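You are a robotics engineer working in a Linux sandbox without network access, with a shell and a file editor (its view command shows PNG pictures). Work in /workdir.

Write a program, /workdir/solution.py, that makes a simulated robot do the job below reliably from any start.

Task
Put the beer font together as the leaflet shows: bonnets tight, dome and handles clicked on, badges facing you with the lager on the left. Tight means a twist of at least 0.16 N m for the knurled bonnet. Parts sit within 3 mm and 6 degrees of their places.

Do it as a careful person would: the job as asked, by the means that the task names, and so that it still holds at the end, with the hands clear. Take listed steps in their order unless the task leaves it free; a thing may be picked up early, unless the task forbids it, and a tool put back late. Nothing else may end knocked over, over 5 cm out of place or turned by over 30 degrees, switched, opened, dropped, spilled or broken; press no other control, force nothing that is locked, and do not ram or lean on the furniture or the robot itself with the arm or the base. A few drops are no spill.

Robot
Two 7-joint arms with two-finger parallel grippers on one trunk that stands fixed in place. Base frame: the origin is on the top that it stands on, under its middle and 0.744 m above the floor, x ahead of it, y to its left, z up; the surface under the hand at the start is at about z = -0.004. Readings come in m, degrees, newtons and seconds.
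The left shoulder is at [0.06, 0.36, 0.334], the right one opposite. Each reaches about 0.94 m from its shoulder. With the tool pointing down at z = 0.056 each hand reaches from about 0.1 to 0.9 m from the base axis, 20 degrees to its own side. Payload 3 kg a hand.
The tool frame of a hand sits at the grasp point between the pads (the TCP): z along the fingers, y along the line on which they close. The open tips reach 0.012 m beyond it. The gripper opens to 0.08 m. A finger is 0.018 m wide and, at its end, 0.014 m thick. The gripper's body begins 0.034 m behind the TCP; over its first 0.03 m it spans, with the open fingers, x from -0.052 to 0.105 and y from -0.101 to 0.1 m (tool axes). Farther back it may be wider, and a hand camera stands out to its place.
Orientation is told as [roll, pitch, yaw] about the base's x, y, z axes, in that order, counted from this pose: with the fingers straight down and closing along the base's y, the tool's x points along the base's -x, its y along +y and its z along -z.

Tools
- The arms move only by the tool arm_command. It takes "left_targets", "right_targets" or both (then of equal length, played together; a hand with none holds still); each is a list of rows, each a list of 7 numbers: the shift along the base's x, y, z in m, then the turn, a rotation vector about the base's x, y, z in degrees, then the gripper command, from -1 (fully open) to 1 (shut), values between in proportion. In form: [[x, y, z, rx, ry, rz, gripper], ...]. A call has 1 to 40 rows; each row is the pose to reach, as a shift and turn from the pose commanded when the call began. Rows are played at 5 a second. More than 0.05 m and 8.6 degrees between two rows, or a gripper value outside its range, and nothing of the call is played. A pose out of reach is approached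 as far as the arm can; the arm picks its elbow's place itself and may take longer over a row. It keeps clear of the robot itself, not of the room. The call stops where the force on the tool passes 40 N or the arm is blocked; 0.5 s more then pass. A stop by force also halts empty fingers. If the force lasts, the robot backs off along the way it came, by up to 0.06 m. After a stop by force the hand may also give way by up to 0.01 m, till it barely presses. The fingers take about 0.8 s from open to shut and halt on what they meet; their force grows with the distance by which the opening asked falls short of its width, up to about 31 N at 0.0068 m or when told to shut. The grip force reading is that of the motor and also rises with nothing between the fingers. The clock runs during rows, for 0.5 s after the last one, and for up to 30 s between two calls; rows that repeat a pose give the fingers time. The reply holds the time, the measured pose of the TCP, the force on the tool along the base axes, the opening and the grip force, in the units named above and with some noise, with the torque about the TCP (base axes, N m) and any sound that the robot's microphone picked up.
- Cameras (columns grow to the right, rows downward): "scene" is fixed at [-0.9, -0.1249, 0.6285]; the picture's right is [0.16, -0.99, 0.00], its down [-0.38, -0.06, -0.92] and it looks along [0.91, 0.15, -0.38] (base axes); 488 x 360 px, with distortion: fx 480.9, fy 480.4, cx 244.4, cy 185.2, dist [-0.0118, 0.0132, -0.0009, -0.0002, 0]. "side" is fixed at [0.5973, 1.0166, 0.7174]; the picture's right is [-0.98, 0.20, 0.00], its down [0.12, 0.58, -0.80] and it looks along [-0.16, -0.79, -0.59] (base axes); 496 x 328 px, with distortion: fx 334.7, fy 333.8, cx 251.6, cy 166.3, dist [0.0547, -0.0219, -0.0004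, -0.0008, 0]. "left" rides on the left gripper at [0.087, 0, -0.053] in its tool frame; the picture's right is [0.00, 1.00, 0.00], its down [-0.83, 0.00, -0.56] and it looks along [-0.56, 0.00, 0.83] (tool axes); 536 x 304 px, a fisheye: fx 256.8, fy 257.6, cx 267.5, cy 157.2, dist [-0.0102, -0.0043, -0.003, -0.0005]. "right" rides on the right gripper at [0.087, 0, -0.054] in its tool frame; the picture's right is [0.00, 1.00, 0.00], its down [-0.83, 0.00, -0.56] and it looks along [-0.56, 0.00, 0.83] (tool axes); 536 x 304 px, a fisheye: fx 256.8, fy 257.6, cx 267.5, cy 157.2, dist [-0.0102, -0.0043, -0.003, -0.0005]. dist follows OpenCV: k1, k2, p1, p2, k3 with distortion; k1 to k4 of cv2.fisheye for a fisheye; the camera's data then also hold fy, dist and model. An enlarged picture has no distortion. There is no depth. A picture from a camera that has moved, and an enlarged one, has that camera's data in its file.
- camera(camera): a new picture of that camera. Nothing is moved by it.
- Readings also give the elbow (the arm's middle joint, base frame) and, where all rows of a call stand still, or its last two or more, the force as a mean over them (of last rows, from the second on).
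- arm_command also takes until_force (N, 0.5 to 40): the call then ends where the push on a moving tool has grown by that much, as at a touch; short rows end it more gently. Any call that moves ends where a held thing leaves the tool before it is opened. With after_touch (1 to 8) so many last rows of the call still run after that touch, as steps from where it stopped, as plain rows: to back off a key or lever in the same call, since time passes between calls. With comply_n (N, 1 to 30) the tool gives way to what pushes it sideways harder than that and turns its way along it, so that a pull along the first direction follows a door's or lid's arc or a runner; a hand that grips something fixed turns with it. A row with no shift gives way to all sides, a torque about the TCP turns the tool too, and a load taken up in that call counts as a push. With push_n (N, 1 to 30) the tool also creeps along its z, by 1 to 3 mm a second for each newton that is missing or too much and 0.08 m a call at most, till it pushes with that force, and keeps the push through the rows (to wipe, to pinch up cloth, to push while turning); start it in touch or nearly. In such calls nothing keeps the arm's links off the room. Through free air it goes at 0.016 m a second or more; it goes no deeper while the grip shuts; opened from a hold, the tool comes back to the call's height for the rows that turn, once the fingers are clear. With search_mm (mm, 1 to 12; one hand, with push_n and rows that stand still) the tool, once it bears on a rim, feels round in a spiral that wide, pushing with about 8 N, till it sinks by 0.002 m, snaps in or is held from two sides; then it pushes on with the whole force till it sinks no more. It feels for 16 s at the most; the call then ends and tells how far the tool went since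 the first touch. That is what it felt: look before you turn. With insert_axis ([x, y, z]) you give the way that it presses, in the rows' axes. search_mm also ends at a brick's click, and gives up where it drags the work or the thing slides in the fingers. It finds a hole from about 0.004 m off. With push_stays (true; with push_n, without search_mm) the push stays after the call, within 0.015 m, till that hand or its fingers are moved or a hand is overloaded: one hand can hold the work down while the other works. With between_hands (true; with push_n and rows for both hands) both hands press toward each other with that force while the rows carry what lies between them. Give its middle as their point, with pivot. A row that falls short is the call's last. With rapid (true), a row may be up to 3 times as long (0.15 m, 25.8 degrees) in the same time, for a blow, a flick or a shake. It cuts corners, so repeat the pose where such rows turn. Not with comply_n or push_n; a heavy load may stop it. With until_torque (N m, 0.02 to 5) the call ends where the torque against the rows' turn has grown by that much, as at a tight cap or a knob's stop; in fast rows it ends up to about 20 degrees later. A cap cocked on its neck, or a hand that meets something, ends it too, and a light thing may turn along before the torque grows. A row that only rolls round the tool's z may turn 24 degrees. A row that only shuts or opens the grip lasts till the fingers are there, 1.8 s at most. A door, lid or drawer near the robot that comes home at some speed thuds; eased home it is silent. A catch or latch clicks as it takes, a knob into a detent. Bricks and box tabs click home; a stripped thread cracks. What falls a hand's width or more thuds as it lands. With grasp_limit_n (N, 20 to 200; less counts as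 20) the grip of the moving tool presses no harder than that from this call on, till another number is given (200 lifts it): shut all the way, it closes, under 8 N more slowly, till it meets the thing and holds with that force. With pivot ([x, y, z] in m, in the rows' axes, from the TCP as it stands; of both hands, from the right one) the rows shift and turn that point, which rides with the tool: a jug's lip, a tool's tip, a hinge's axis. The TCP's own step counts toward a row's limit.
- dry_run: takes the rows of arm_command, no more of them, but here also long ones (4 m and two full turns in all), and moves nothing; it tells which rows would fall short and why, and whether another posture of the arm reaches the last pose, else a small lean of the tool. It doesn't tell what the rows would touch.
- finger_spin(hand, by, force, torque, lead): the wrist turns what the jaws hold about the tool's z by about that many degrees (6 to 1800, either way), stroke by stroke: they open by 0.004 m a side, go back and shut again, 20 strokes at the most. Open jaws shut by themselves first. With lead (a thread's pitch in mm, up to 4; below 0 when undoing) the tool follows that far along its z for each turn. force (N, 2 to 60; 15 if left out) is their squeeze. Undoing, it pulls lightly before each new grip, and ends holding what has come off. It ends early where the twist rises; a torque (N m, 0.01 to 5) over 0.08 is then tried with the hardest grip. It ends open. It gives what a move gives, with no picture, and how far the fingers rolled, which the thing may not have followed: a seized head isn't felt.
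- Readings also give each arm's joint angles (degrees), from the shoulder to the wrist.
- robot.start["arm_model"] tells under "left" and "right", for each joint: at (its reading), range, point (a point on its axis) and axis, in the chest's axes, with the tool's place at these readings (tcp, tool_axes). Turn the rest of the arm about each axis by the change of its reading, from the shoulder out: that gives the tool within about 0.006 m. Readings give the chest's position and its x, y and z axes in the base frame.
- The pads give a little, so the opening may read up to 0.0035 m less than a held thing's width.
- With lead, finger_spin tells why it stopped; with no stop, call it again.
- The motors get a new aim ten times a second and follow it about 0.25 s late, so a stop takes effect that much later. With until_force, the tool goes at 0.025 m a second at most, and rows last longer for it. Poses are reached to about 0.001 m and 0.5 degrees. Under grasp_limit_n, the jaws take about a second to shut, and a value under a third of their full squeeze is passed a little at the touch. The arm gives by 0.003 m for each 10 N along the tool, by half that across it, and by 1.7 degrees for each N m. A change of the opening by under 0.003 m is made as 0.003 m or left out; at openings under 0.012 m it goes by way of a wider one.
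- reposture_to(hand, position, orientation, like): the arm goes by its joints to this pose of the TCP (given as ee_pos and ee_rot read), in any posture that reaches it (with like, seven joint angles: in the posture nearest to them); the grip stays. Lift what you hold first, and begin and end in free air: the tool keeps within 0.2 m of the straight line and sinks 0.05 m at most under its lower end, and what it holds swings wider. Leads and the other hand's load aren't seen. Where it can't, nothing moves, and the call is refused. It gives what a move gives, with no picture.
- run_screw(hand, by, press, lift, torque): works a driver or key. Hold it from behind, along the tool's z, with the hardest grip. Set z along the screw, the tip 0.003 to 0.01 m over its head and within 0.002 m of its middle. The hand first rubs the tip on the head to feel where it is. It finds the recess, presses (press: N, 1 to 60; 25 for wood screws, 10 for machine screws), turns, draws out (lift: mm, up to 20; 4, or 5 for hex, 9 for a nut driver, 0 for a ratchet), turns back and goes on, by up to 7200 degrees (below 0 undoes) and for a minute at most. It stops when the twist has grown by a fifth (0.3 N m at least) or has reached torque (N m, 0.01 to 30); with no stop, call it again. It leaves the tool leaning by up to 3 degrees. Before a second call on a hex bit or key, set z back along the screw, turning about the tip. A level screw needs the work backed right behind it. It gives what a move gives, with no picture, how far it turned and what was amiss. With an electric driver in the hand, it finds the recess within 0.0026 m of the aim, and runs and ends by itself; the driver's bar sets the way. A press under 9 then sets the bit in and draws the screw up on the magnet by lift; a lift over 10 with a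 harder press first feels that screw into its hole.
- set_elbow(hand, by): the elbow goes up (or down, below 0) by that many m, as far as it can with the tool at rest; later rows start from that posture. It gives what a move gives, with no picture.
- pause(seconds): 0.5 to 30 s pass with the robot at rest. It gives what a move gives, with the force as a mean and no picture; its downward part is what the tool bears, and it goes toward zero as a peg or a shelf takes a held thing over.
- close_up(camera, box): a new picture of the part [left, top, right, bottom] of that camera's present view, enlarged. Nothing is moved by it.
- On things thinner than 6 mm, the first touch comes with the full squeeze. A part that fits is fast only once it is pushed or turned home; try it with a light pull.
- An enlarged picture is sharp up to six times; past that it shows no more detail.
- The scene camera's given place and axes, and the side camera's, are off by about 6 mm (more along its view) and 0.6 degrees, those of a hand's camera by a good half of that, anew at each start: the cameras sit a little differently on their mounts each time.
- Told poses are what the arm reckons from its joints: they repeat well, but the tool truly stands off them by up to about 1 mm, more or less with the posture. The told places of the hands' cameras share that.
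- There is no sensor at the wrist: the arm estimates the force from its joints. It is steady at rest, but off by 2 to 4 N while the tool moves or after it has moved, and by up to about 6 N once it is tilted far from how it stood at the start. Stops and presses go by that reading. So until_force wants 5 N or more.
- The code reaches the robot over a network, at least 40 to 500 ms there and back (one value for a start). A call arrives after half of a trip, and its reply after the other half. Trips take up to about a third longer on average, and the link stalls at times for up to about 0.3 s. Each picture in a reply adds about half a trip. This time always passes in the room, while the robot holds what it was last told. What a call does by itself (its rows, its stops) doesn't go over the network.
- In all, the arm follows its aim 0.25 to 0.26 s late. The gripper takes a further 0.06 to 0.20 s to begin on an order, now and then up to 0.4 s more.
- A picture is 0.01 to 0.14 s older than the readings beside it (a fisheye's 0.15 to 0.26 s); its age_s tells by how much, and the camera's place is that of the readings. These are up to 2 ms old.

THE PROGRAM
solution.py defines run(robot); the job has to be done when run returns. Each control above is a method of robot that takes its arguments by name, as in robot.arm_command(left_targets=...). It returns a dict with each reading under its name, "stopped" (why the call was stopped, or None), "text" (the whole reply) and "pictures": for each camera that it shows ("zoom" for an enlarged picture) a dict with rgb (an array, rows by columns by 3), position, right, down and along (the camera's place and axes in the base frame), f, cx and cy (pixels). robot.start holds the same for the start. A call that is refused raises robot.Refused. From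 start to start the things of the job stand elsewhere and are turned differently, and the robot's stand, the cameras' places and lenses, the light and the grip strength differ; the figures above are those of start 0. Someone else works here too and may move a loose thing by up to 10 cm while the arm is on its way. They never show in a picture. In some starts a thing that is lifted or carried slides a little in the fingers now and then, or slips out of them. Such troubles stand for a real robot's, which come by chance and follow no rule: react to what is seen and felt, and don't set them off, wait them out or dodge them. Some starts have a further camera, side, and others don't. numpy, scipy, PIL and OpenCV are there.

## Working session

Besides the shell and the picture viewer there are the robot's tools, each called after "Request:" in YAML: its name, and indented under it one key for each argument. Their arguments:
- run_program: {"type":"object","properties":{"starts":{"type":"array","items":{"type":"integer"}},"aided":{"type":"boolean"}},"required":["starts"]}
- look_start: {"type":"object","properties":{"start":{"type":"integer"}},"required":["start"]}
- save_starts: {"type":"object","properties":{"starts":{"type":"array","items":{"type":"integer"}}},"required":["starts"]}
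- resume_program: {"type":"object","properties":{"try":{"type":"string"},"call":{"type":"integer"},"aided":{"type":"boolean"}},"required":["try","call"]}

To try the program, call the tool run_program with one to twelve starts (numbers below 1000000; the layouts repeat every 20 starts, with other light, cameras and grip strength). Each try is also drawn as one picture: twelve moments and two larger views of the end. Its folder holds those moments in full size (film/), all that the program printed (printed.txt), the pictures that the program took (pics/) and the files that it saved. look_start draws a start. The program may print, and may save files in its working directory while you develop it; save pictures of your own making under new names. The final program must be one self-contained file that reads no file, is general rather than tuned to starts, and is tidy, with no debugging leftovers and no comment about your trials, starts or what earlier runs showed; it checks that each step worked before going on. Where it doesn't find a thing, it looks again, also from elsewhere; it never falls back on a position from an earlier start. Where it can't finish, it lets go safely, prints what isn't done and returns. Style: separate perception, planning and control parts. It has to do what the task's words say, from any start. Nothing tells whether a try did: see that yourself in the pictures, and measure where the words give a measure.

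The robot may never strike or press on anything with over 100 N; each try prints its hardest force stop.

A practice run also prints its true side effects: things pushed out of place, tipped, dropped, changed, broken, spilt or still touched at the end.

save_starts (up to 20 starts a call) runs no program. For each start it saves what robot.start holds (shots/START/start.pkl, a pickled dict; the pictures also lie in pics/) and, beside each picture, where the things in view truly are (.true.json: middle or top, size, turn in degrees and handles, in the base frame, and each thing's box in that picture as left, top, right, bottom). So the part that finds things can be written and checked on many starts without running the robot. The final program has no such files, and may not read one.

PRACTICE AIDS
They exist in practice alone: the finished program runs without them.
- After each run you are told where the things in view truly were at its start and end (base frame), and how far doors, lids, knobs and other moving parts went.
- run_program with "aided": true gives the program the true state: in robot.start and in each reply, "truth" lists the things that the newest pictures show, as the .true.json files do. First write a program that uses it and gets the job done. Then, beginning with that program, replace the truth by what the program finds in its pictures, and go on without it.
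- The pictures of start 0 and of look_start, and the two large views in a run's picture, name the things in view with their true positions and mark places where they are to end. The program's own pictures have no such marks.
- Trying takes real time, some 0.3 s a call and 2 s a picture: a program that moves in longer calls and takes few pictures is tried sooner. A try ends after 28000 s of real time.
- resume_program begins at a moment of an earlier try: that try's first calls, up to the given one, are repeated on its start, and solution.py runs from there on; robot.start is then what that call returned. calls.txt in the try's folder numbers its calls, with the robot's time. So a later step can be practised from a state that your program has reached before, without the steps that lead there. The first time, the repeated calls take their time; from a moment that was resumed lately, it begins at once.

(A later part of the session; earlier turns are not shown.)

```bash
cd /workdir; cat src/g_kin.py src/h_space.py
```

```text
# ======================================================================================
# Planning
# ======================================================================================

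# For each link: offset along x, offset along z and twist, and balls (x, y, z, radius) that hold it.
LINKS = [
    ((0, 0, 0), [(0, -75, 0, 57), (0, -30, 0, 60), (0, -25, -60, 58), (0, 0, -120, 60)]),
    ((0, 0, -90), [(0, 0, 30, 60), (0, 0, 75, 57), (0, -60, 25, 58), (0, -120, 0, 60),
                   (0, -170, 0, 58)]),
    ((0, 316, 90), [(0, 0, -100, 58), (20, 10, -55, 55), (82, 60, 0, 54), (82, 20, 0, 54)]),
    ((82.5, 0, 90), [(0, 0, 20, 54), (0, 0, 60, 54), (-82, 100, 0, 58), (-60, 55, 10, 55)]),
    ((-82.5, 384, -90), [(0, 0, -220, 58), (0, 35, -175, 50), (0, 70, -125, 36), (0, 85, -70, 36),
                         (0, 82, 0, 50), (0, 35, 0, 52)]),
    ((0, 0, 90), [(0, 0, 5, 52), (45, 5, 0, 52), (88, 35, 0, 50), (88, -10, 0, 50)]),
    ((88, 0, 90), [(0, 0, 70, 48)]),
]
JOINT_SIGNS = np.array([1, 1, 1, -1, 1, -1, 1])
JOINT_ZEROS = np.array([0, 0, 0, 0, 0, 180, 45])
JOINT_LEVERS = np.array([0.6, 0.6, 0.5, 0.5, 0.3, 0.3, 0.15])
FLANGE_TO_TOOL = shift(0, 0, 0.207) @ turn("z", 135)
PARKED = np.array([-80.0, -12, 0, 112, 0, 80, 0])


class Kinematics:
    """Postures of one arm, many at a time. The left arm is the mirror image of the right one."""

    def __init__(self, side, start):
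        model = start["arm_model"][side]
        self.limits = np.array(model["range"], float).T + [[3], [-3]]
        self.shoulder = np.add(start["chest position"], model["point"][0])
        self.mirror = np.diag([1.0, -SIDES[side], 1, 1])
        self.base = shift(self.shoulder) @ self.mirror
        self.offsets = [turn("x", twist) @ shift(x * MM, 0, z * MM) for (x, z, twist), _ in LINKS]
        self.link_balls = [np.array(balls) * MM for _, balls in LINKS]
        self.radii = np.concatenate(self.link_balls)[:, 3]
        self.ball_link = np.repeat(np.arange(7), [len(balls) for balls in self.link_balls])

    def frames(self, postures):
        """The pose of each link and, last, that of the tool."""
        angles = np.radians(np.atleast_2d(postures) * JOINT_SIGNS + JOINT_ZEROS)
        frames, spin = [self.base], np.tile(np.eye(4), (len(angles), 1, 1))
        for offset, angle in zip(self.offsets, angles.T):
            spin[:, 0, 0] = spin[:, 1, 1] = np.cos(angle)
            spin[:, 1, 0], spin[:, 0, 1] = np.sin(angle), -np.sin(angle)
            frames.append(frames[-1] @ offset @ spin)
        return np.stack([*frames[1:], frames[-1] @ FLANGE_TO_TOOL @ self.mirror], 1)

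    def tool(self, postures):
        return self.frames(postures)[:, -1]

    def balls(self, frames):
        return np.concatenate([carried(frames[:, link], balls[:, :3])
                               for link, balls in enumerate(self.link_balls)], 1)

    def apart(self, one, other):
        """How far any part of the arm above the shoulder is from itself in two postures."""
        balls = self.balls(self.frames([one, other]))[:, self.ball_link >= 2]
        return length(balls[0] - balls[1]).max()

    def solve(self, poses, seeds, rounds=30):
        """The postures near the seeds that reach the poses, and which of them truly do."""
        postures, solved = np.clip(seeds, *self.limits), np.zeros(len(poses), bool)
        for _ in range(rounds):
            busy = np.flatnonzero(~solved)
            if not len(busy):
                break
            frames = self.frames(postures[busy])
            tool, goal = frames[:, -1], poses[busy]
            spin = Rotation.from_matrix(goal[:, :3, :3] @ tool[:, :3, :3].swapaxes(1, 2))
            error = np.hstack([goal[:, :3, 3] - tool[:, :3, 3], 0.25 * spin.as_rotvec()])
            axes = frames[:, :7, :3, 2] * (JOINT_SIGNS * self.mirror[1, 1])[:, None]
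            levers = tool[:, None, :3, 3] - frames[:, :7, :3, 3]
            effect = np.concatenate([np.cross(axes, levers), 0.25 * axes], 2)
            damping = (1e-5 + 0.1 * (error ** 2).sum(1))[:, None, None] * np.eye(6)
            for _ in range(2):
                pull = np.linalg.solve(effect.swapaxes(1, 2) @ effect + damping, error[..., None])
                wanted = postures[busy] + np.degrees(effect @ pull)[..., 0]
                allowed = np.clip(wanted, *self.limits)
                effect[(allowed != wanted) & (allowed == postures[busy])] = 0
            postures[busy] = allowed
            solved[busy] = length(error) < 3e-4
        return postures, solved

    def seeds(self, poses, lean):
        """Postures that point at the poses, the elbow leaning aside by about that angle."""
        local = np.linalg.inv(self.base) @ poses
        wrist = local[:, :3, 3] - 0.2 * local[:, :3, 2]
        postures = np.tile([-lean, 25 if lean else 0, lean, 135, -lean / 2, 55, 0], (len(poses), 1))
        postures[:, 0] += np.degrees(np.arctan2(wrist[:, 1], wrist[:, 0]))
        rest = self.tool(postures)[:, :3, :3].swapaxes(1, 2) @ poses[:, :3, :3]
        roll = np.degrees(np.arctan2(rest[:, 1, 0] - rest[:, 0, 1], rest[:, 0, 0] + rest[:, 1, 1]))
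        middle = self.limits[:, 6].mean()
        postures[:, 6] = middle + wrapped(roll - middle)
        return postures

    def slack(self, postures):
        """How far the joint nearest to its end is from it."""
        return np.minimum(postures - self.limits[0], self.limits[1] - postures).min(-1)


def carried(poses, points):
    """The points as carried by each of the poses."""
    return points @ poses[:, :3, :3].swapaxes(1, 2) + poses[:, None, :3, 3]


class Balls:
    """An obstacle made of balls."""

    def __init__(self, middles, radii):
        self.middles, self.radii = middles, radii

    def corners(self):
        return np.vstack([self.middles - self.radii[:, None], self.middles + self.radii[:, None]])

    def distance(self, points):
        return (cdist(points, self.middles) - self.radii).min(1)


def finger_points(opening, spacing):
    return Thing("fingers", finger_shape(opening), np.eye(4)).surface(spacing)


def body_points(spacing):
    return Thing("hand", HAND_BODY, np.eye(4)).surface(spacing)


class Space:
    """What one arm must keep clear of, with its fingers so far open and perhaps with a load."""

    AMPLE = 0.04
    FROM_ITSELF = 0.012

    def __init__(self, kinematics, obstacles, table, opening, load=None):
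        self.kinematics, self.table = kinematics, table
        self.obstacles = [(o, o.corners().min(0), o.corners().max(0)) for o in obstacles]
        self.pieces = [np.vstack([finger_points(opening, 0.015), body_points(0.03)]),
                       *([load.surface(0.03)] if load else [])]
        self.hand = np.vstack(self.pieces)

    def gap(self, points, radii=0.0, table=True):
        """The least gap of each row of balls to the obstacles and the table, up to AMPLE."""
        radii = np.broadcast_to(radii, points.shape[1])
        gaps = np.minimum((points[..., 2] - radii).min(1) - self.table, self.AMPLE)
        if not table:
            gaps[gaps > 0.0005] = self.AMPLE
        reach = radii.max() + self.AMPLE
        lows, highs = points.min(1) - reach, points.max(1) + reach
        for obstacle, low, high in self.obstacles:
            rows = np.flatnonzero(((lows < high) & (highs > low)).all(1))
            near = points[rows]
            row, column = np.nonzero(((near > low - reach) & (near < high + reach)).all(2))
            if len(row):
                depth = obstacle.distance(near[row, column]) - radii[column]
                np.minimum.at(gaps, rows[row], depth)
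        return gaps

    def tool_gap(self, poses):
        return self.gap(carried(poses, self.hand))

    def tightness(self, ways, points, least, weight, table=True):
        """Grows as points of the tool come near obstacles on each way; inf under the least gap."""
        gaps = np.full(len(ways), self.AMPLE)
        for poses in ways.swapaxes(0, 1):
            rows = np.flatnonzero(gaps > least)
            gaps[rows] = np.minimum(gaps[rows], self.gap(carried(poses[rows], points), 0, table))
        costs = weight / np.maximum(gaps, least) - weight / self.AMPLE
        return np.where(gaps > least, costs, np.inf)

    def arm_gap(self, postures):
        kinematics = self.kinematics
        frames = kinematics.frames(postures)
        balls, radii, link = kinematics.balls(frames), kinematics.radii, kinematics.ball_link
        gaps = self.gap(balls[:, link >= 2], radii[link >= 2] + 0.004)
        outer = np.concatenate([balls[:, link >= 4], carried(frames[:, -1], self.hand)], 1)
        room = np.concatenate([radii[link >= 4], np.zeros(len(self.hand))]) + self.FROM_ITSELF
        for index in np.flatnonzero(link < 2):
            apart = length(outer - balls[:, index, None]) - room - radii[index]
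            gaps = np.minimum(gaps, apart.min(1))
        return gaps

    def all_gaps(self, postures):
        """The gaps of the arm, the hand and any load, in a row each."""
        tools = self.kinematics.tool(postures)
        return np.array([self.arm_gap(postures),
                         *(self.gap(carried(tools, piece)) for piece in self.pieces)])

    def reach(self, ways, thorough=False):
        """The best first posture for each way of tool poses, and its cost (inf if there is none).

        Postures are sought from the usual ones and, to be thorough, from wild guesses as well.
        """
        best, costs = np.zeros((len(ways), 7)), np.full(len(ways), np.inf)
        rounds = [((0,), 0), ((35, -35, 75, -75), 0.3)] + [(None, 1.2)] * thorough
        for leans, good_enough in rounds:
            rows = np.flatnonzero(costs > good_enough)
            if not len(rows):
                break
            angles = leans or CHANCE.uniform(-140, 140, np.clip(4000 // len(rows), 8, 80))
            seeds = np.vstack([self.kinematics.seeds(ways[rows, 0], lean) for lean in angles])
            if leans is None:
                seeds += CHANCE.normal(0, (15, 40, 15, 15, 70, 30, 70), seeds.shape)
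            rows = np.tile(rows, len(angles))
            for row, posture, cost in zip(rows, *self.follow(ways[rows], seeds)):
                if cost < costs[row]:
                    best[row], costs[row] = posture, cost
        return best, costs

    def follow(self, ways, seeds):
        """For each way, the first posture near its seed and the worst awkwardness from there on."""
        postures, costs = np.array([seeds] * ways.shape[1]), np.zeros(len(ways))
        for index, poses in enumerate(ways.swapaxes(0, 1)):
            rows = np.flatnonzero(np.isfinite(costs))
            before = postures[max(index - 1, 0), rows]
            found, good = self.kinematics.solve(poses[rows], before, 10 if index else 30)
            if index:
                good &= np.abs(found - before).max(1) < 28
            postures[index, rows], costs[rows[~good]] = found, np.inf
            if good.any():
                costs[rows[good]] = np.maximum(costs[rows[good]], self.awkwardness(found[good]))
        return postures[0], costs

    def awkwardness(self, postures):
        """Grows near obstacles and the joints' ends, and with an odd elbow or a straight wrist."""
        gap = self.arm_gap(postures)
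        elbow = self.kinematics.frames(postures)[:, 3, 2, 3]
        cost = (1.5 * (1 - gap / self.AMPLE) ** 2
                + np.clip(1 - self.kinematics.slack(postures) / 12, 0, 1) ** 2
                + 3 * np.maximum(0.55 - elbow, 0) + (postures[:, 2] / 150) ** 2
                + np.clip((np.abs(postures[:, 2]) - 75) / 30, 0, 1) ** 2
                + np.clip((postures[:, 0] - 110) / 35, 0, 2) ** 2
                + np.clip((57 - postures[:, 3]) / 30, 0, 2) ** 2
                + np.clip((postures[:, 3] - 140) / 35, 0, 1) ** 2
                + np.clip((20 - postures[:, 5]) / 35, 0, 2) ** 2)
        return np.where(gap > 0, cost, np.inf)

    def least_gaps(self, postures):
        """The gaps to keep close by these postures: a bit less than theirs, where that is small."""
        gaps = self.all_gaps(postures)
        return np.minimum(gaps - np.clip(np.abs(gaps) / 2, 0.0005, 0.002), 0.008)

    def passable(self, start, goal, clear):
        """Whether the joints can move straight between two postures, through clear ones only."""
        postures = np.linspace(start, goal, int(length((goal - start) * JOINT_LEVERS) / 0.8) + 3)
        track = self.kinematics.tool(postures)[:, :3, 3]
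        return (track[:, 2].min() > track[[0, -1], 2].min() - 0.035
                and length(track - np.linspace(track[0], track[-1], len(track))).max() < 0.16
                and clear(postures[1::6]).all() and clear(postures).all())

    def route(self, start, goal, avoid=()):
        """Postures that lead from start to goal in straight moves of the joints, or None.

        The gaps that it keeps grow from either end.
        """
        kinematics = self.kinematics
        ends = np.array([start, goal])
        end_points, end_gaps = kinematics.tool(ends)[:, :3, 3], self.least_gaps(ends)[:, None]

        def clear(postures):
            growth = 0.12 * cdist(kinematics.tool(postures)[:, :3, 3], end_points)
            return (self.all_gaps(postures) > np.minimum((end_gaps + growth).min(2), 0.025)).all(0)

        def passable(a, b):
            return (all(np.abs(np.concatenate([a, b]) - move).max() > 3 for move in avoid)
                    and self.passable(a, b, clear))

        if passable(start, goal):
            return [goal]
        nodes, known = ends, {(0, 1): False}
        for spread in (0, 12, 25, 40):
            extra = self.raised(np.linspace(start, goal, 5))
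            if spread:
                extra = np.vstack([nodes, extra])
                extra = extra[CHANCE.integers(len(extra), size=90)]
                extra = np.clip(extra + CHANCE.normal(0, spread, extra.shape), *kinematics.limits)
            nodes = np.vstack([nodes, extra[clear(extra)]])
            weights = cdist(nodes * JOINT_LEVERS, nodes * JOINT_LEVERS) + 8
            for _ in range(150):
                for (i, j), good in known.items():
                    if not good:
                        weights[i, j] = weights[j, i] = np.inf
                before = dijkstra(weights, indices=1, return_predecessors=True)[1]
                if before[0] < 0:
                    break
                chain = [0]
                while chain[-1] != 1:
                    chain.append(before[chain[-1]])
                for pair in zip(chain, chain[1:]):
                    if pair not in known:
                        known[pair] = passable(*nodes[list(pair)])
                    if not known[pair]:
                        break
                else:
                    return list(nodes[chain[1:]])
        return None

    def detour(self, start, goal):
        """A route that threads its way out of one narrow place and into another, or None."""
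        way_in = self.way_out(goal)
        way_out = way_in and self.way_out(start)
        between = way_out and self.route(way_out[-1], way_in[-1])
        return between and way_out[1:] + between + way_in[-2::-1]

    def way_out(self, start):
        """Postures that lead from the start into the open air ahead of the robot, or None.

        It gropes in small steps from the places that it has reached, those that have got farthest
        and are least tried first.
        """
        least = self.least_gaps(start[None])

        def clear(postures):
            return (self.all_gaps(postures) > least).all(0)

        paths, priority = {(): [start]}, {(): -0.5}
        for _ in range(600):
            cells = (sorted(priority, key=priority.get, reverse=True)[:8] * 64)[:64]
            origins = np.array([paths[cell][-1] for cell in cells])
            steps = CHANCE.normal(0, 0.7, origins.shape) * CHANCE.uniform(0.3, 1, (64, 1))
            ends = np.clip(origins + steps / JOINT_LEVERS, *self.kinematics.limits)
            tools, gaps = self.kinematics.tool(ends), self.all_gaps(ends)
            free = (gaps > least).all(0) & clear((origins + ends) / 2)
            for origin, end, tool, gap, good in zip(cells, ends, tools, gaps.min(0), free):
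                priority[origin] -= 0.004
                cell = tuple(np.round([*tool[:3, 3] / 0.03, *2 * tool[:3, 1], gap / 0.01]))
                if good and cell not in paths:
                    short = max(0.15 - tool[0, 3], 0) + max(self.table + 0.34 - tool[2, 3], 0)
                    paths[cell], priority[cell] = paths[origin] + [end], 4 * gap - short
                    if not short and gap > 0.03:
                        return self.straightened(paths[cell], clear)
        return None

    def straightened(self, path, clear):
        """A path without those postures that straight moves can leave out."""
        kept = [0]
        while kept[-1] < len(path) - 1:
            onward = range(min(kept[-1] + 12, len(path) - 1), kept[-1] + 1, -1)
            kept.append(next((index for index in onward
                              if self.passable(path[kept[-1]], path[index], clear)), kept[-1] + 1))
        return [path[index] for index in kept]

    def raised(self, postures):
        """The postures, and others like them with the tool higher or farther from the shoulder."""
        kinematics, found = self.kinematics, [postures[1:-1]]
        tools = kinematics.tool(postures)
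        outward = unit((tools[:, :3, 3] - kinematics.shoulder) * [1, 1, 0])
        for rise, out in ((0.06, 0), (0.14, 0), (0.25, 0), (0.36, 0), (0.05, 0.08), (0.3, 0.1),
                          (0.05, -0.08), (0.3, -0.08)):
            poses = tools.copy()
            poses[:, :3, 3] += outward * out
            poses[:, 2, 3] = np.minimum(poses[:, 2, 3] + rise, 0.5)
            solutions, good = kinematics.solve(poses, postures)
            found.append(solutions[good])
        return np.vstack(found)
```

```bash
cd /workdir; cat src/i_plan.py
```

```text
class Place(NamedTuple):
    """A pose for a part, the height from which it is lowered, and the side that it comes from."""
    pose: np.ndarray
    height: float = 0.03
    away: np.ndarray = 0.04 * UP


class Step(NamedTuple):
    """One step of the leaflet: a part and its seat in the font's drawing.

    Above the height of mouth the part is in free air; below that of snag it has found its way in.
    """
    title: str
    kind: str
    seat: tuple
    mouth: float
    snag: float

    def place(self, font):
        depth = (self.mouth - self.seat[2]) * font.scale * MM
        if is_large(self):
            return Place(font.frame(*self.seat), depth + 0.02, font.pose[:3, :3] @ (-0.04, 0, 0.03))
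        return Place(font.frame(*self.seat), depth + 0.03)

    def has_entered(self, font, part):
        """Whether a part has found its way into the seat."""
        foot = font.drawn(part.origin)
        return (length(foot[:2] - self.seat[:2]) < 4 and foot[2] < self.snag + 1
                and angle_between(part.axis, UP) < 20)

    def is_home(self, font, part):
        """Whether a part sits as it should.

        A seal need only be in, for the piston seats it. A piston may lean until its bonnet is on.
        """
        if self.kind == "seal":
            return self.has_entered(font, part)
        seated = part.at(font.frame(*self.seat))
        proud = 0.0035 if is_large(self) else 0.0022
        aside, lean = (0.0045, 9) if self.kind == "piston" else (0.003, 4)
        return (length((part.ball()[0] - seated.ball()[0])[:2]) < aside
                and (part.corners() - seated.corners())[:, 2].max() < proud
                and angle_between(part.axis, UP) < lean)


class Hold(NamedTuple):
    """The tool's pose on a part, the part's width there, and how much this is to be avoided.

    With a skew, the tool comes that much askew or aside, and its pads move the part as they close.
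    """
    grip: np.ndarray
    width: float
    cost: float = 0.0
    skew: np.ndarray = np.eye(4)


class Approach(NamedTuple):
    """Tool poses that lead to a grasp or a place, the posture for the first, and the opening."""
    poses: np.ndarray = None
    posture: np.ndarray = None
    opening: float = 0.0
    cost: float = math.inf


class Plan(NamedTuple):
    """How to take a part. With a stopover, it is to be set down there, not on its seat."""
    part: Thing
    arm: "Arm"
    hold: Hold
    approach: Approach
    stopover: Place = None


FINGER_TIP, WIDEST = 12.0, 0.08
MAKESHIFT = 5.0  # holds that cost this much will do to move a part, but not to fit it


def from_above(floor, tilt, yaw=0, x=0.0, y=0.0, depth=7.0):
    """A grip on an upright part, with the finger tips reaching down to floor (mm)."""
    angle = math.radians(tilt)
    height = floor + (FINGER_TIP - depth) * math.cos(angle) + PAD_HALF * abs(math.sin(angle))
    return (shift(x * MM, y * MM, height * MM) @ turn("z", yaw) @ turn("y", tilt) @ DOWNWARD
            @ shift(0, 0, -depth * MM))


def from_aside(height, bite, tilt):
    """A grip on a lying part, with the finger tips reaching bite (mm) past its axis."""
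    angle = math.radians(tilt)
    back = max(PAD_HALF * (abs(math.sin(angle)) + abs(math.cos(angle))) - bite, 0)
    return (shift(math.copysign(back, tilt) * MM, 0, height * MM) @ turn("y", tilt) @ DOWNWARD
            @ shift(0, 0, -PAD_MIDDLE * MM))


def either_way(*values):
    return sorted({sign * value for value in values for sign in (1, -1)})


def slant(tilt):
    """How much a tilt is to be avoided. One below zero also flattens the camera's view."""
    return tilt if tilt > 0 else -2 * tilt


def sweeping(grip, size, width):
    """Holds for a tight corner: one of the wide open fingers sweeps the part to the middle."""
    for share in either_way(0.5, 1):
        aside = share * (71 - width * size) / 2
        yield Hold(grip, width + 2 * abs(aside) / size, MAKESHIFT + 3 + abs(share),
                   shift(0, aside * MM, 0))


def tray_holds(size):
    tilts = (0, 15, -15, 30, -30, 45)
    for tilt, way, along in lattice(tilts, (90, -90), either_way(0, 20, 45, 60)):
        yield Hold(from_above(8.5 * size, tilt, way, 43.7 * size, along * size), 2.7,
                   slant(tilt) / 35 + abs(along) / 60)
    for tilt, way in lattice((0, 15, -15, 30, 45), (0, 180)):
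        yield Hold(from_above(6 * size, tilt, way, 0, 85.4 * size), 9.3, 1.2 + slant(tilt) / 40)


def grid_holds():
    for tilt, yaw in lattice((0, 10, -10, 18, -18, 28, 40, 50), range(0, 180, 15)):
        yield Hold(from_above(5.5, tilt, yaw), 16, slant(tilt) / 25)


def badge_holds(size):
    tilts = (0, 15, -15, 30, -30, 45, 60)
    for tilt, yaw, along in lattice(tilts, (90, -90), either_way(0, 13)):
        yield Hold(from_above(58 * size - 20, tilt, yaw, 0, along), 8,
                   slant(tilt) / 50 + abs(along) / 20)
    for tilt, yaw in lattice(tilts, (0, 180)):
        yield Hold(from_above(58 * size - 13, tilt, yaw), 52, 1 + slant(tilt) / 50)
    for tilt, yaw, height in lattice(either_way(*range(45, 136, 15)), (0, 180), (54, 29, 4)):
        yield Hold(turn("z", yaw) @ from_aside(height * size, 4 * size - 1.5, tilt), 52,
                   2 + abs(abs(tilt) - 90) / 60 + MAKESHIFT * (height < 50))
    for tilt, yaw, way in lattice(either_way(90), (0, 180), (90, -90)):
        yield Hold(shift(0, 0, 29 * size * MM) @ turn("z", yaw) @ turn("x", way)
                   @ from_aside(0, 4 * size - 1.5, tilt), 58, MAKESHIFT + 2.5)


def rod_holds(size, top, reach, middle, bite, width):
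    """Holds on a piston or a handle, which may stand or lie."""
    for tilt in (0, 15, -15, 30, -30, 45):
        yield Hold(from_above(top * size - reach, tilt), width, slant(tilt) / 25)
    for tilt, along in lattice(either_way(45, 60, 75, 90, 105), either_way(0, 0.15)):
        yield Hold(from_aside((middle + along * top) * size, bite * size, tilt), width,
                   2 + abs(abs(tilt) - 75) / 100 + 4 * abs(along))
    for tilt, skew, along in lattice(either_way(50, 70, 90, 110, 130), either_way(0, 20, 40),
                                     (0.3, 0.5, 0.75)):
        height, angle = along * top * size, math.radians(abs(skew))
        yield Hold(from_aside(height, 4.5, tilt),
                   (width + 3 + 2 * PAD_HALF * math.sin(angle)) / math.cos(angle),
                   MAKESHIFT + abs(abs(tilt) - 90) / 60 + 2 * angle + abs(along - 0.5),
                   shift(0, 0, height * MM) @ turn("x", skew) @ shift(0, 0, -height * MM))
    for tilt in (-22, 37, 55):
        yield Hold(from_above(top * size - reach, tilt), width, MAKESHIFT)
    for tilt in either_way(55, 90, 115):
        yield from sweeping(from_aside(top * size / 2, 4.5, tilt), size, width + 3)
    endwise = shift(0, 0, top * size * MM / 2) @ turn("x", 90)
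    for floor, yaw, aside in lattice((-4, -1, 1), (0, 180), either_way(0, 3, 6)):
        yield Hold(endwise @ from_above(floor, 0, yaw, aside), top,
                   MAKESHIFT + 2.5 + floor / 4 + abs(aside) / 10)


def ring_holds(size, floor, width, top):
    """Holds on a seal, a bonnet or the dome. The last ones serve to right it."""
    for tilt in (0, 10, -10, 20, -20, 30):
        yield Hold(from_above(floor * size, tilt), width, (abs(tilt) + slant(tilt)) / 16)
    for tilt in (-30, 40, 50, 60):
        yield Hold(from_above(floor * size - 2, tilt, depth=PAD_MIDDLE), width,
                   MAKESHIFT + abs(tilt) / 50)
    for tilt in (-30, -25, -20, -10, 0, 15, 25, 35, 45):
        yield from sweeping(from_above(floor * size, tilt), size, width)
    for height, tilts in ((top * size / 2 + 3.5, either_way(45, 60, 75, 90, 110, 130)),
                          (top * size - 14, (-125, -130, -135, -155, 150, 155, 180))):
        for tilt in tilts:
            yield Hold(from_aside(height, width * size / 2 - 1.5, tilt), width, MAKESHIFT + 1.5)


def holds(part):
    """The ways to hold a part, but for those that its symmetry adds."""
    size = part.scale
    drawn = {"tray": tray_holds(size), "grid": grid_holds(),
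             "lager badge": badge_holds(size), "cider badge": badge_holds(size),
             "piston": rod_holds(size, 50, 15, 38, 4.8, 12),
             "handle": rod_holds(size, 72, 24, 44, 8, 24),
             "seal": ring_holds(size, 3.5, 15.4, 9), "bonnet": ring_holds(size, 5, 34, 14.7),
             "dome": ring_holds(size, 9.5, 52, 28)}[part.kind]
    body = body_points(0.02)
    return [hold._replace(width=hold.width * size * MM) for hold in drawn
            if part.distance(apply(part.pose @ hold.grip, body)).min() > 0.002]


def present_hold(arm):
    return Hold(inverse(arm.load.pose), arm.width + 0.0015)


def lean_of(part, step=90):
    """How far a part leans, in whole steps. A badge that leans on its face counts as below zero."""
    lean = step * round(angle_between(part.axis, UP) / step)
    return lean if is_round(part) or part.pose[2, 0] < 0 else -lean


def is_awry(part):
    """Whether a part rests so that it is better righted before it is fitted."""
    return part.axis[2] < (-0.6 if part.kind in ("piston", "handle") else 0.9)


def righting_leans(part):
    """The leans at which to let go of a part that is awry, so that it settles nearer to upright."""
    if is_round(part):
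        return (90, 100) if part.axis[2] < -0.6 else (30, 45)
    return (90, -90) if part.axis[2] < -0.6 else (0,)


def on_level(part, lean):
    """A part as it would touch a bare top, over the origin, if it leant by that much."""
    part = part.at(turn("y", lean))
    return part.at(shift(*-part.ball()[0][:2], -part.surface(0.003)[:, 2].min()) @ part.pose)


def tool_poses(part, hold):
    """The tool's poses for a hold, one for each turn that leaves the part as it is."""
    if is_round(part):
        step = 5 if is_lying(part) else 10
    else:
        step = 360 if is_badge(part) else 180
    turns = np.array([turn("z", yaw) for yaw in range(0, 360, step)])
    return part.pose @ turns @ hold.skew @ hold.grip


def clears_table(part, hold):
    """Whether a hold leaves the hand above a bare top on which the part rests."""
    hand = np.vstack([finger_points(hold.width, 0.1), body_points(0.3)])
    return carried(tool_poses(part, hold), hand)[..., 2].min(1).max() > 0.001


def off_the_feet(part):
    """A small shift that takes a part away from the foot of an arm, if it lies against one."""
    away = ((part.surface(0.005)[:, None] - FEET * MM) * [1, 1, 0]).reshape(-1, 3)
    nearest = away[length(away).argmin()]
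    return unit(nearest) * np.clip(0.105 - length(nearest), 0, 0.012)


def way_to_grasp(grasp, part, aside, short):
    """Two poses to look from, the grasp, and two that lead out."""
    far, near, rise, back = (0.046, 0.03, 0.006, 0.03) if short else (0.086, 0.036, 0.035, 0.04)
    lifted = shift(aside + max(rise, 0.02 * is_badge(part)) * UP) @ grasp
    return np.array([grasp @ shift(0, 0, -far), grasp @ shift(0, 0, -near), grasp, lifted,
                     lifted @ shift(0, 0, -back)])


def way_to_place(seated, place, short):
    """Two poses to look from, the one at the place, and two that lead out."""
    above, clear = shift(0, 0, place.height) @ seated, seated @ shift(0, 0, -0.035)
    away = shift(place.away * (0.2 if short else 1))
    aside = shift(0, 0.03 * (seated[2, 2] > -0.6), 0)  # a level hand's load hides the place
    return np.array([away @ above @ aside, above, seated, clear, away @ clear])


class Planner:
    """Chooses arms, holds and ways that keep clear of the scene."""

    SPARE_OPENINGS = ((0.014, 0), (0.008, 0.5), (0.004, 1.5))

    def __init__(self, scene, arms):
        self.scene, self.arms = scene, arms
        self.failures, self.failed_holds = [], []
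        self.berth = Thing("berth", berth_shape(), np.eye(4))

    def obstacles(self, without=None):
        return [*self.scene.things(without), self.berth]

    def space(self, arm, load=None, without=None):
        """The room for an arm. The table lies no higher than a part that is left out of it."""
        others = [other.obstacle() for other in self.arms if other is not arm]
        lowest = without.surface(0.005)[:, 2].min() if without in self.scene.things() else math.inf
        table = np.clip(lowest, self.scene.table - 0.003, self.scene.table)
        return Space(arm.kinematics, self.obstacles(without) + others, table, arm.width, load)

    def shun(self, arm, approach):
        """Makes approaches like one that has failed less welcome."""
        self.failures.append((arm, approach.poses[2]))

    def holds_on(self, part):
        """The holds on a part, the best first. Those like one that has failed cost more."""
        def doubt(hold):
            return sum(length(difference(failed.grip, hold.grip) * np.repeat([1, 0.03], 3)) < 0.005
                       for kind, failed in self.failed_holds if kind == part.kind)

        return sorted((hold._replace(cost=hold.cost + 0.6 * doubt(hold)) for hold in holds(part)),
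                      key=lambda hold: hold.cost)

    def misgivings(self, arm, tools):
        return sum(2.5 * (length(tools[:, :3, 3] - pose[:3, 3]) < 0.03)
                   * np.exp(-((tools - pose)[:, :3, :3] ** 2).sum((1, 2)) / 0.3)
                   for failed, pose in self.failures if failed is arm)

    def approaches(self, arm, part, grips, way, thorough, without):
        """For each hold on a part, the easiest approach that follows the way."""
        best = [Approach()] * len(grips)
        if not grips:
            return best
        tools = np.array([tool_poses(part, hold) for hold in grips])
        widths = np.array([hold.width for hold in grips])
        space = self.space(arm, without=without)
        owners, turns = np.nonzero((tools[..., 2, 2] < 0.3) & (np.abs(tools[..., 2, 1]) < 0.55))
        tools = tools[owners, turns]
        free = space.gap(carried(tools, body_points(0.03))) > 0.003
        tools, owners = tools[free], owners[free]
        for short, dislike in ((False, 0), (True, 1.2)):
            rows = np.flatnonzero([best[owner].cost > dislike + 1.5 for owner in owners])
            ways = np.reshape([way(tool, short=short) for tool in tools[rows]], (-1, 5, 4, 4))
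            openings, costs = self.ease_of_hand(arm, space, ways, widths[owners[rows]], part)
            rows, ways, openings, costs = (values[np.isfinite(costs)]
                                           for values in (rows, ways, openings, costs))
            postures, strain = space.reach(ways, thorough)
            costs += strain + dislike
            for owner, *approach in zip(owners[rows], ways, postures, openings,
                                        costs + costs ** 2 / 5):
                best[owner] = min(best[owner], Approach(*approach), key=lambda one: one.cost)
        return best

    def ease_of_hand(self, arm, space, ways, widths, part):
        """For each way: the best opening, and a cost for little room and for a blocked view."""
        openings, costs = np.zeros(len(ways)), np.full(len(ways), np.inf)
        for width, (spare, dislike) in itertools.product(set(widths), self.SPARE_OPENINGS):
            rows = np.flatnonzero((widths == width) & (costs > dislike) & (width + spare <= WIDEST))
            found = dislike + space.tightness(ways[rows][:, (2, 1, 3)],
                                              finger_points(width + spare, 0.005), 0.0008, 0.002,
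                                              table=False)
            openings[rows[found < costs[rows]]] = width + spare
            costs[rows] = np.minimum(costs[rows], found)
        rows = np.isfinite(costs)
        eyes = (ways[rows, 1] @ arm.camera.mount)[:, :3, 3]
        sight = np.linspace(eyes, part.ball()[0], 24, axis=1)[:, :-5]
        costs[rows] += (space.tightness(ways[rows], body_points(0.014), 0.003, 0.01)
                        + 1.5 * (space.gap(sight, table=False) < 0.002)
                        + self.misgivings(arm, ways[rows, 2]))
        return openings, costs

    def to_grasp(self, arm, part, grips, thorough=False, pose=None):
        there = part if pose is None else part.at(pose)
        way = functools.partial(way_to_grasp, part=there, aside=off_the_feet(there))
        return self.approaches(arm, there, grips, way, thorough, part)

    def to_place(self, arm, part, grips, place, thorough=False):
        return self.approaches(arm, part.at(place.pose), grips,
                               functools.partial(way_to_place, place=place), thorough, part)

    def to_fit(self, parts, place, thorough):
        """The cost and plan of the easiest way to take one of the parts straight to a place."""
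        lowest, plan = math.inf, None
        every = [hold for hold in self.holds_on(parts[0]) if hold.cost < MAKESHIFT]
        for first, last in ((0, 1), (1, 6), (6, 36), (36, None)):
            for arm, part in itertools.product(self.arms, parts):
                grips = [hold for hold in every[first:last] if hold.cost + 0.3 < lowest]
                pairs = [(hold, grasp) for hold, grasp
                         in zip(grips, self.to_grasp(arm, part, grips, thorough))
                         if hold.cost + grasp.cost < lowest]
                seats = self.to_place(arm, part, [hold for hold, _ in pairs], place, thorough)
                for (hold, grasp), seat in zip(pairs, seats):
                    cost = hold.cost + grasp.cost + seat.cost + 0.4 * arm.parked
                    if cost < lowest:
                        lowest, plan = cost, Plan(part, arm, hold, grasp)
        return lowest, plan

    def to_regrasp(self, part):
        """The easiest plan to take hold of a part where it sits, from above if that can be."""
        every, plan = [hold for hold in self.holds_on(part) if hold.cost < MAKESHIFT], None
        for grips, thorough in ((every[:12], False), (every, True)):
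            plans = [Plan(part, arm, hold, approach) for arm in self.arms
                     for hold, approach in zip(grips, self.to_grasp(arm, part, grips, thorough))]
            plan = min(plans, key=lambda plan: (3 * plan.hold.cost + plan.approach.cost
                                                + 0.4 * plan.arm.parked))
            if plan.approach.cost < math.inf:
                break
        return plan

    def free_spots(self, part, lean, seat):
        """Poses for the part on the open table, the roomiest and nearest first."""
        scene, level, found, chosen = self.scene, on_level(part, lean), [], []
        obstacles = [*self.obstacles(part), part.at(seat.pose)]
        spots = scene.within(lattice(np.arange(0.1, 0.66, 0.03), span(0.54, 0.03), [scene.table]))
        for yaw in range(0, 360 if lean else 1 if is_round(level) else 180, 30):
            turned = level.at(turn("z", yaw) @ level.pose)
            points = (spots[:, None] + turned.surface(0.03)).reshape(-1, 3)
            room = np.min([other.distance(points).reshape(len(spots), -1).min(1)
                           for other in obstacles], 0)
            costs = 0.02 / np.clip(room, 0.001, 0.08) + length(spots - part.origin)
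            found += [(costs[index], shift(spots[index]) @ turned.pose)
                      for index in np.flatnonzero(room > 0.018)]
        for _, pose in sorted(found, key=lambda pair: pair[0]):
            if all(length(difference(pose, other) * np.repeat([1, 0.1], 3)) > 0.08
                   for other in chosen):
                chosen.append(pose)
                yield pose

    def best_holds(self, part, grips, find):
        """For each arm, its few best holds, each with its cost and approach."""
        return {arm: sorted(((hold.cost + approach.cost, hold, approach) for hold, approach
                             in zip(grips, find(arm, part, grips, thorough=True))
                             if approach.cost < math.inf), key=lambda entry: entry[0])[:3]
                for arm in self.arms}

    def level_holds(self, part, *leans):
        """The holds that clear a bare top on which the part leans in each of these ways."""
        levels = [on_level(part, lean) for lean in leans]
        return [hold for hold in self.holds_on(part)
                if all(clears_table(level, hold) for level in levels)]

    def is_hemmed_in(self, part, fittings):
        """Whether no hand could well get at a part once these fittings are on the font."""
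        later = Planner(copy.copy(self.scene), self.arms)
        later.scene.loose = [part, *fittings]
        grips = self.level_holds(part, lean_of(part))
        return all(approach.cost > 10 for some in (grips[:6], grips) for arm in self.arms
                   for approach in later.to_grasp(arm, part, some, thorough=some is grips))

    def cost_onward(self, part, pose, sequels):
        """The least cost of taking a part from a pose, given each arm's holds and their costs."""
        costs = [math.inf]
        for arm, entries in sequels.items():
            grasps = self.to_grasp(arm, part, [entry[1] for entry in entries], pose=pose)
            costs += [entry[0] + grasp.cost for entry, grasp in zip(entries, grasps)]
        return min(costs)

    def to_move(self, part, lean, seat, sequels=None):
        """The cost and plan of the easiest way to set a part down elsewhere, leaning so much.

        With sequels, one of those holds has to be possible there.
        """
        takes = self.best_holds(part, self.level_holds(part, lean), self.to_grasp)
        lowest, plan, usable = math.inf, None, 0
        for pose in itertools.islice(self.free_spots(part, lean, seat), 60 * any(takes.values())):
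            onward = self.cost_onward(part, pose, sequels) if sequels else MAKESHIFT
            for arm, entries in takes.items():
                entries = [entry for entry in entries if entry[0] + onward < lowest]
                downs = self.to_place(arm, part, [Hold(*e[1][:2]) for e in entries], Place(pose))
                for (cost, hold, grasp), down in zip(entries, downs):
                    if cost + down.cost + onward < lowest - 0.2:
                        lowest = cost + down.cost + onward
                        plan = Plan(part, arm, hold, grasp, Place(pose))
            usable += plan is not None
            if usable > 10:
                break
        return lowest + 1.5, plan

    def shifts(self, part, seat):
        """Moves that let a part be fitted next, that right it, or that let it be righted next."""
        lean = lean_of(part)
        grips = [hold for hold in self.level_holds(part, lean) if hold.cost < MAKESHIFT]
        seats = self.best_holds(part, grips, functools.partial(self.to_place, place=seat))
        yield self.to_move(part, lean, seat, seats)
        if is_awry(part):
            for righted in righting_leans(part):
                yield self.to_move(part, righted, seat)
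            entries = [(hold.cost, hold) for hold in self.level_holds(part, lean, righted)[:8]]
            yield self.to_move(part, lean, seat, dict.fromkeys(self.arms, entries))

    def to_shift(self, part, seat):
        """The cost and plan of the easiest way to set a part down where it can be taken well."""
        return next((move for move in self.shifts(part, seat) if move[1]), (math.inf, None))

    def choose(self, parts, step):
        """The plan for the next move toward a step, or None."""
        seat = step.place(self.scene.font)
        cost, plan = self.to_fit(parts, seat, False)
        if cost > 4:
            cost, plan = self.to_fit(parts, seat, True)
        for part in parts:
            if cost > 5.5:
                cost, plan = min((cost, plan), self.to_shift(part, seat), key=lambda pair: pair[0])
        return plan

    def adjusted(self, plan, seen):
        """A plan's approach, moved to where its part is now seen; None if that won't do."""
        approach, tools = plan.approach, tool_poses(seen, plan.hold)
        steps = np.array([difference(approach.poses[2], tool) for tool in tools])
        changes = length(steps * np.repeat([1, 0.03], 3))
        ways = tools[:, None] @ inverse(approach.poses[2]) @ approach.poses
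        near = np.flatnonzero(changes < 0.02)
        space = self.space(plan.arm, without=seen)
        openings, costs = self.ease_of_hand(plan.arm, space, ways[near],
                                            np.full(len(near), plan.hold.width), seen)
        costs += 100 * changes[near] + space.follow(ways[near][:, 1:],
                                                    np.tile(plan.arm.posture, (len(near), 1)))[1]
        if np.isfinite(costs).any():
            return approach._replace(poses=ways[near[costs.argmin()]],
                                     opening=openings[costs.argmin()])
        return approach._replace(poses=ways[changes.argmin()]) if changes.min() < 0.003 else None

    def to_release(self, arm, place, thorough=True):
        """The approach for an arm's load to a place; if there is no room, to just above that."""
        for rise in (0, 0.002, 0.005):
            raised = place._replace(pose=shift(rise * UP) @ place.pose)
            approach = self.to_place(arm, arm.load, [present_hold(arm)], raised, thorough)[0]
            if approach.cost < math.inf:
                break
        return approach

    def allows(self, arm, poses):
        """Whether an arm, as it stands, can go through these poses with its hand's body clear."""
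        space, way = self.space(arm), np.array([poses])
        return (space.tightness(way, body_points(0.014), 0.001, 0)
                + space.follow(way, arm.posture[None])[1])[0] < math.inf

    def to_set_down(self, arm, wanted, seat):
        """The place and approach for an arm's load: the wanted place, or else any that is free."""
        part = arm.load.at(wanted.pose)
        others = map(Place, itertools.islice(self.free_spots(part, lean_of(part, 30), seat), 60))
        for place in itertools.chain([wanted], others):
            approach = self.to_release(arm, place, place is wanted)
            if approach.cost < math.inf:
                break
        return place, approach

    def to_view(self, arm, target, distance, direction=UP):
        """A posture from which the arm's camera sees a point from about that direction."""
        slants = [(0, 0), *lattice((15, 30, 45), range(0, 360, 45))]
        poses, dislikes = [], []
        for (slant, bearing), yaw, pitch in itertools.product(slants, range(0, 360, 30), (0, 25)):
            outward = (turn("z", bearing) @ turn("y", slant))[:3, 2]
            pose = turn("z", yaw) @ turn("y", pitch) @ DOWNWARD
            camera = pose @ arm.camera.mount
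            off_axis = angle_between(-outward, camera[:3, :3] @ (0, -0.15, 1))
            if off_axis < 14:
                poses.append(shift(target + distance * outward - camera[:3, 3]) @ pose)
                dislikes.append(angle_between(outward, direction) / 20 + off_axis / 40)
        space, poses = self.space(arm), np.array(poses)
        free = space.tool_gap(poses) > 0.02
        postures, costs = space.reach(poses[free, None])
        costs += np.array(dislikes)[free]
        return postures[costs.argmin()] if np.isfinite(costs).any() else None

    def to_survey(self, arm):
        """Postures from which the arm's camera overlooks its half of the table."""
        sign, poses = SIDES[arm.side], []
        for x, y, yaw in ((0.38, 0.48, 10), (0.5, 0.22, -15), (0.36, 0.04, -50), (0.17, 0.12, -65)):
            pose = turn("z", yaw * sign) @ turn("y", 25) @ DOWNWARD
            poses.append(shift((x, y * sign, 0.53) - (pose @ arm.camera.mount)[:3, 3]) @ pose)
        postures, costs = self.space(arm).reach(np.array(poses)[:, None])
        return postures[np.isfinite(costs)]


class UnknownScene:
    """Stands in for the scene until it has been seen: nothing on the table is this tall."""

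    table = 0.29

    @staticmethod
    def things(without=None):
        return [Thing("stand", stand_shape(), np.eye(4))]
```

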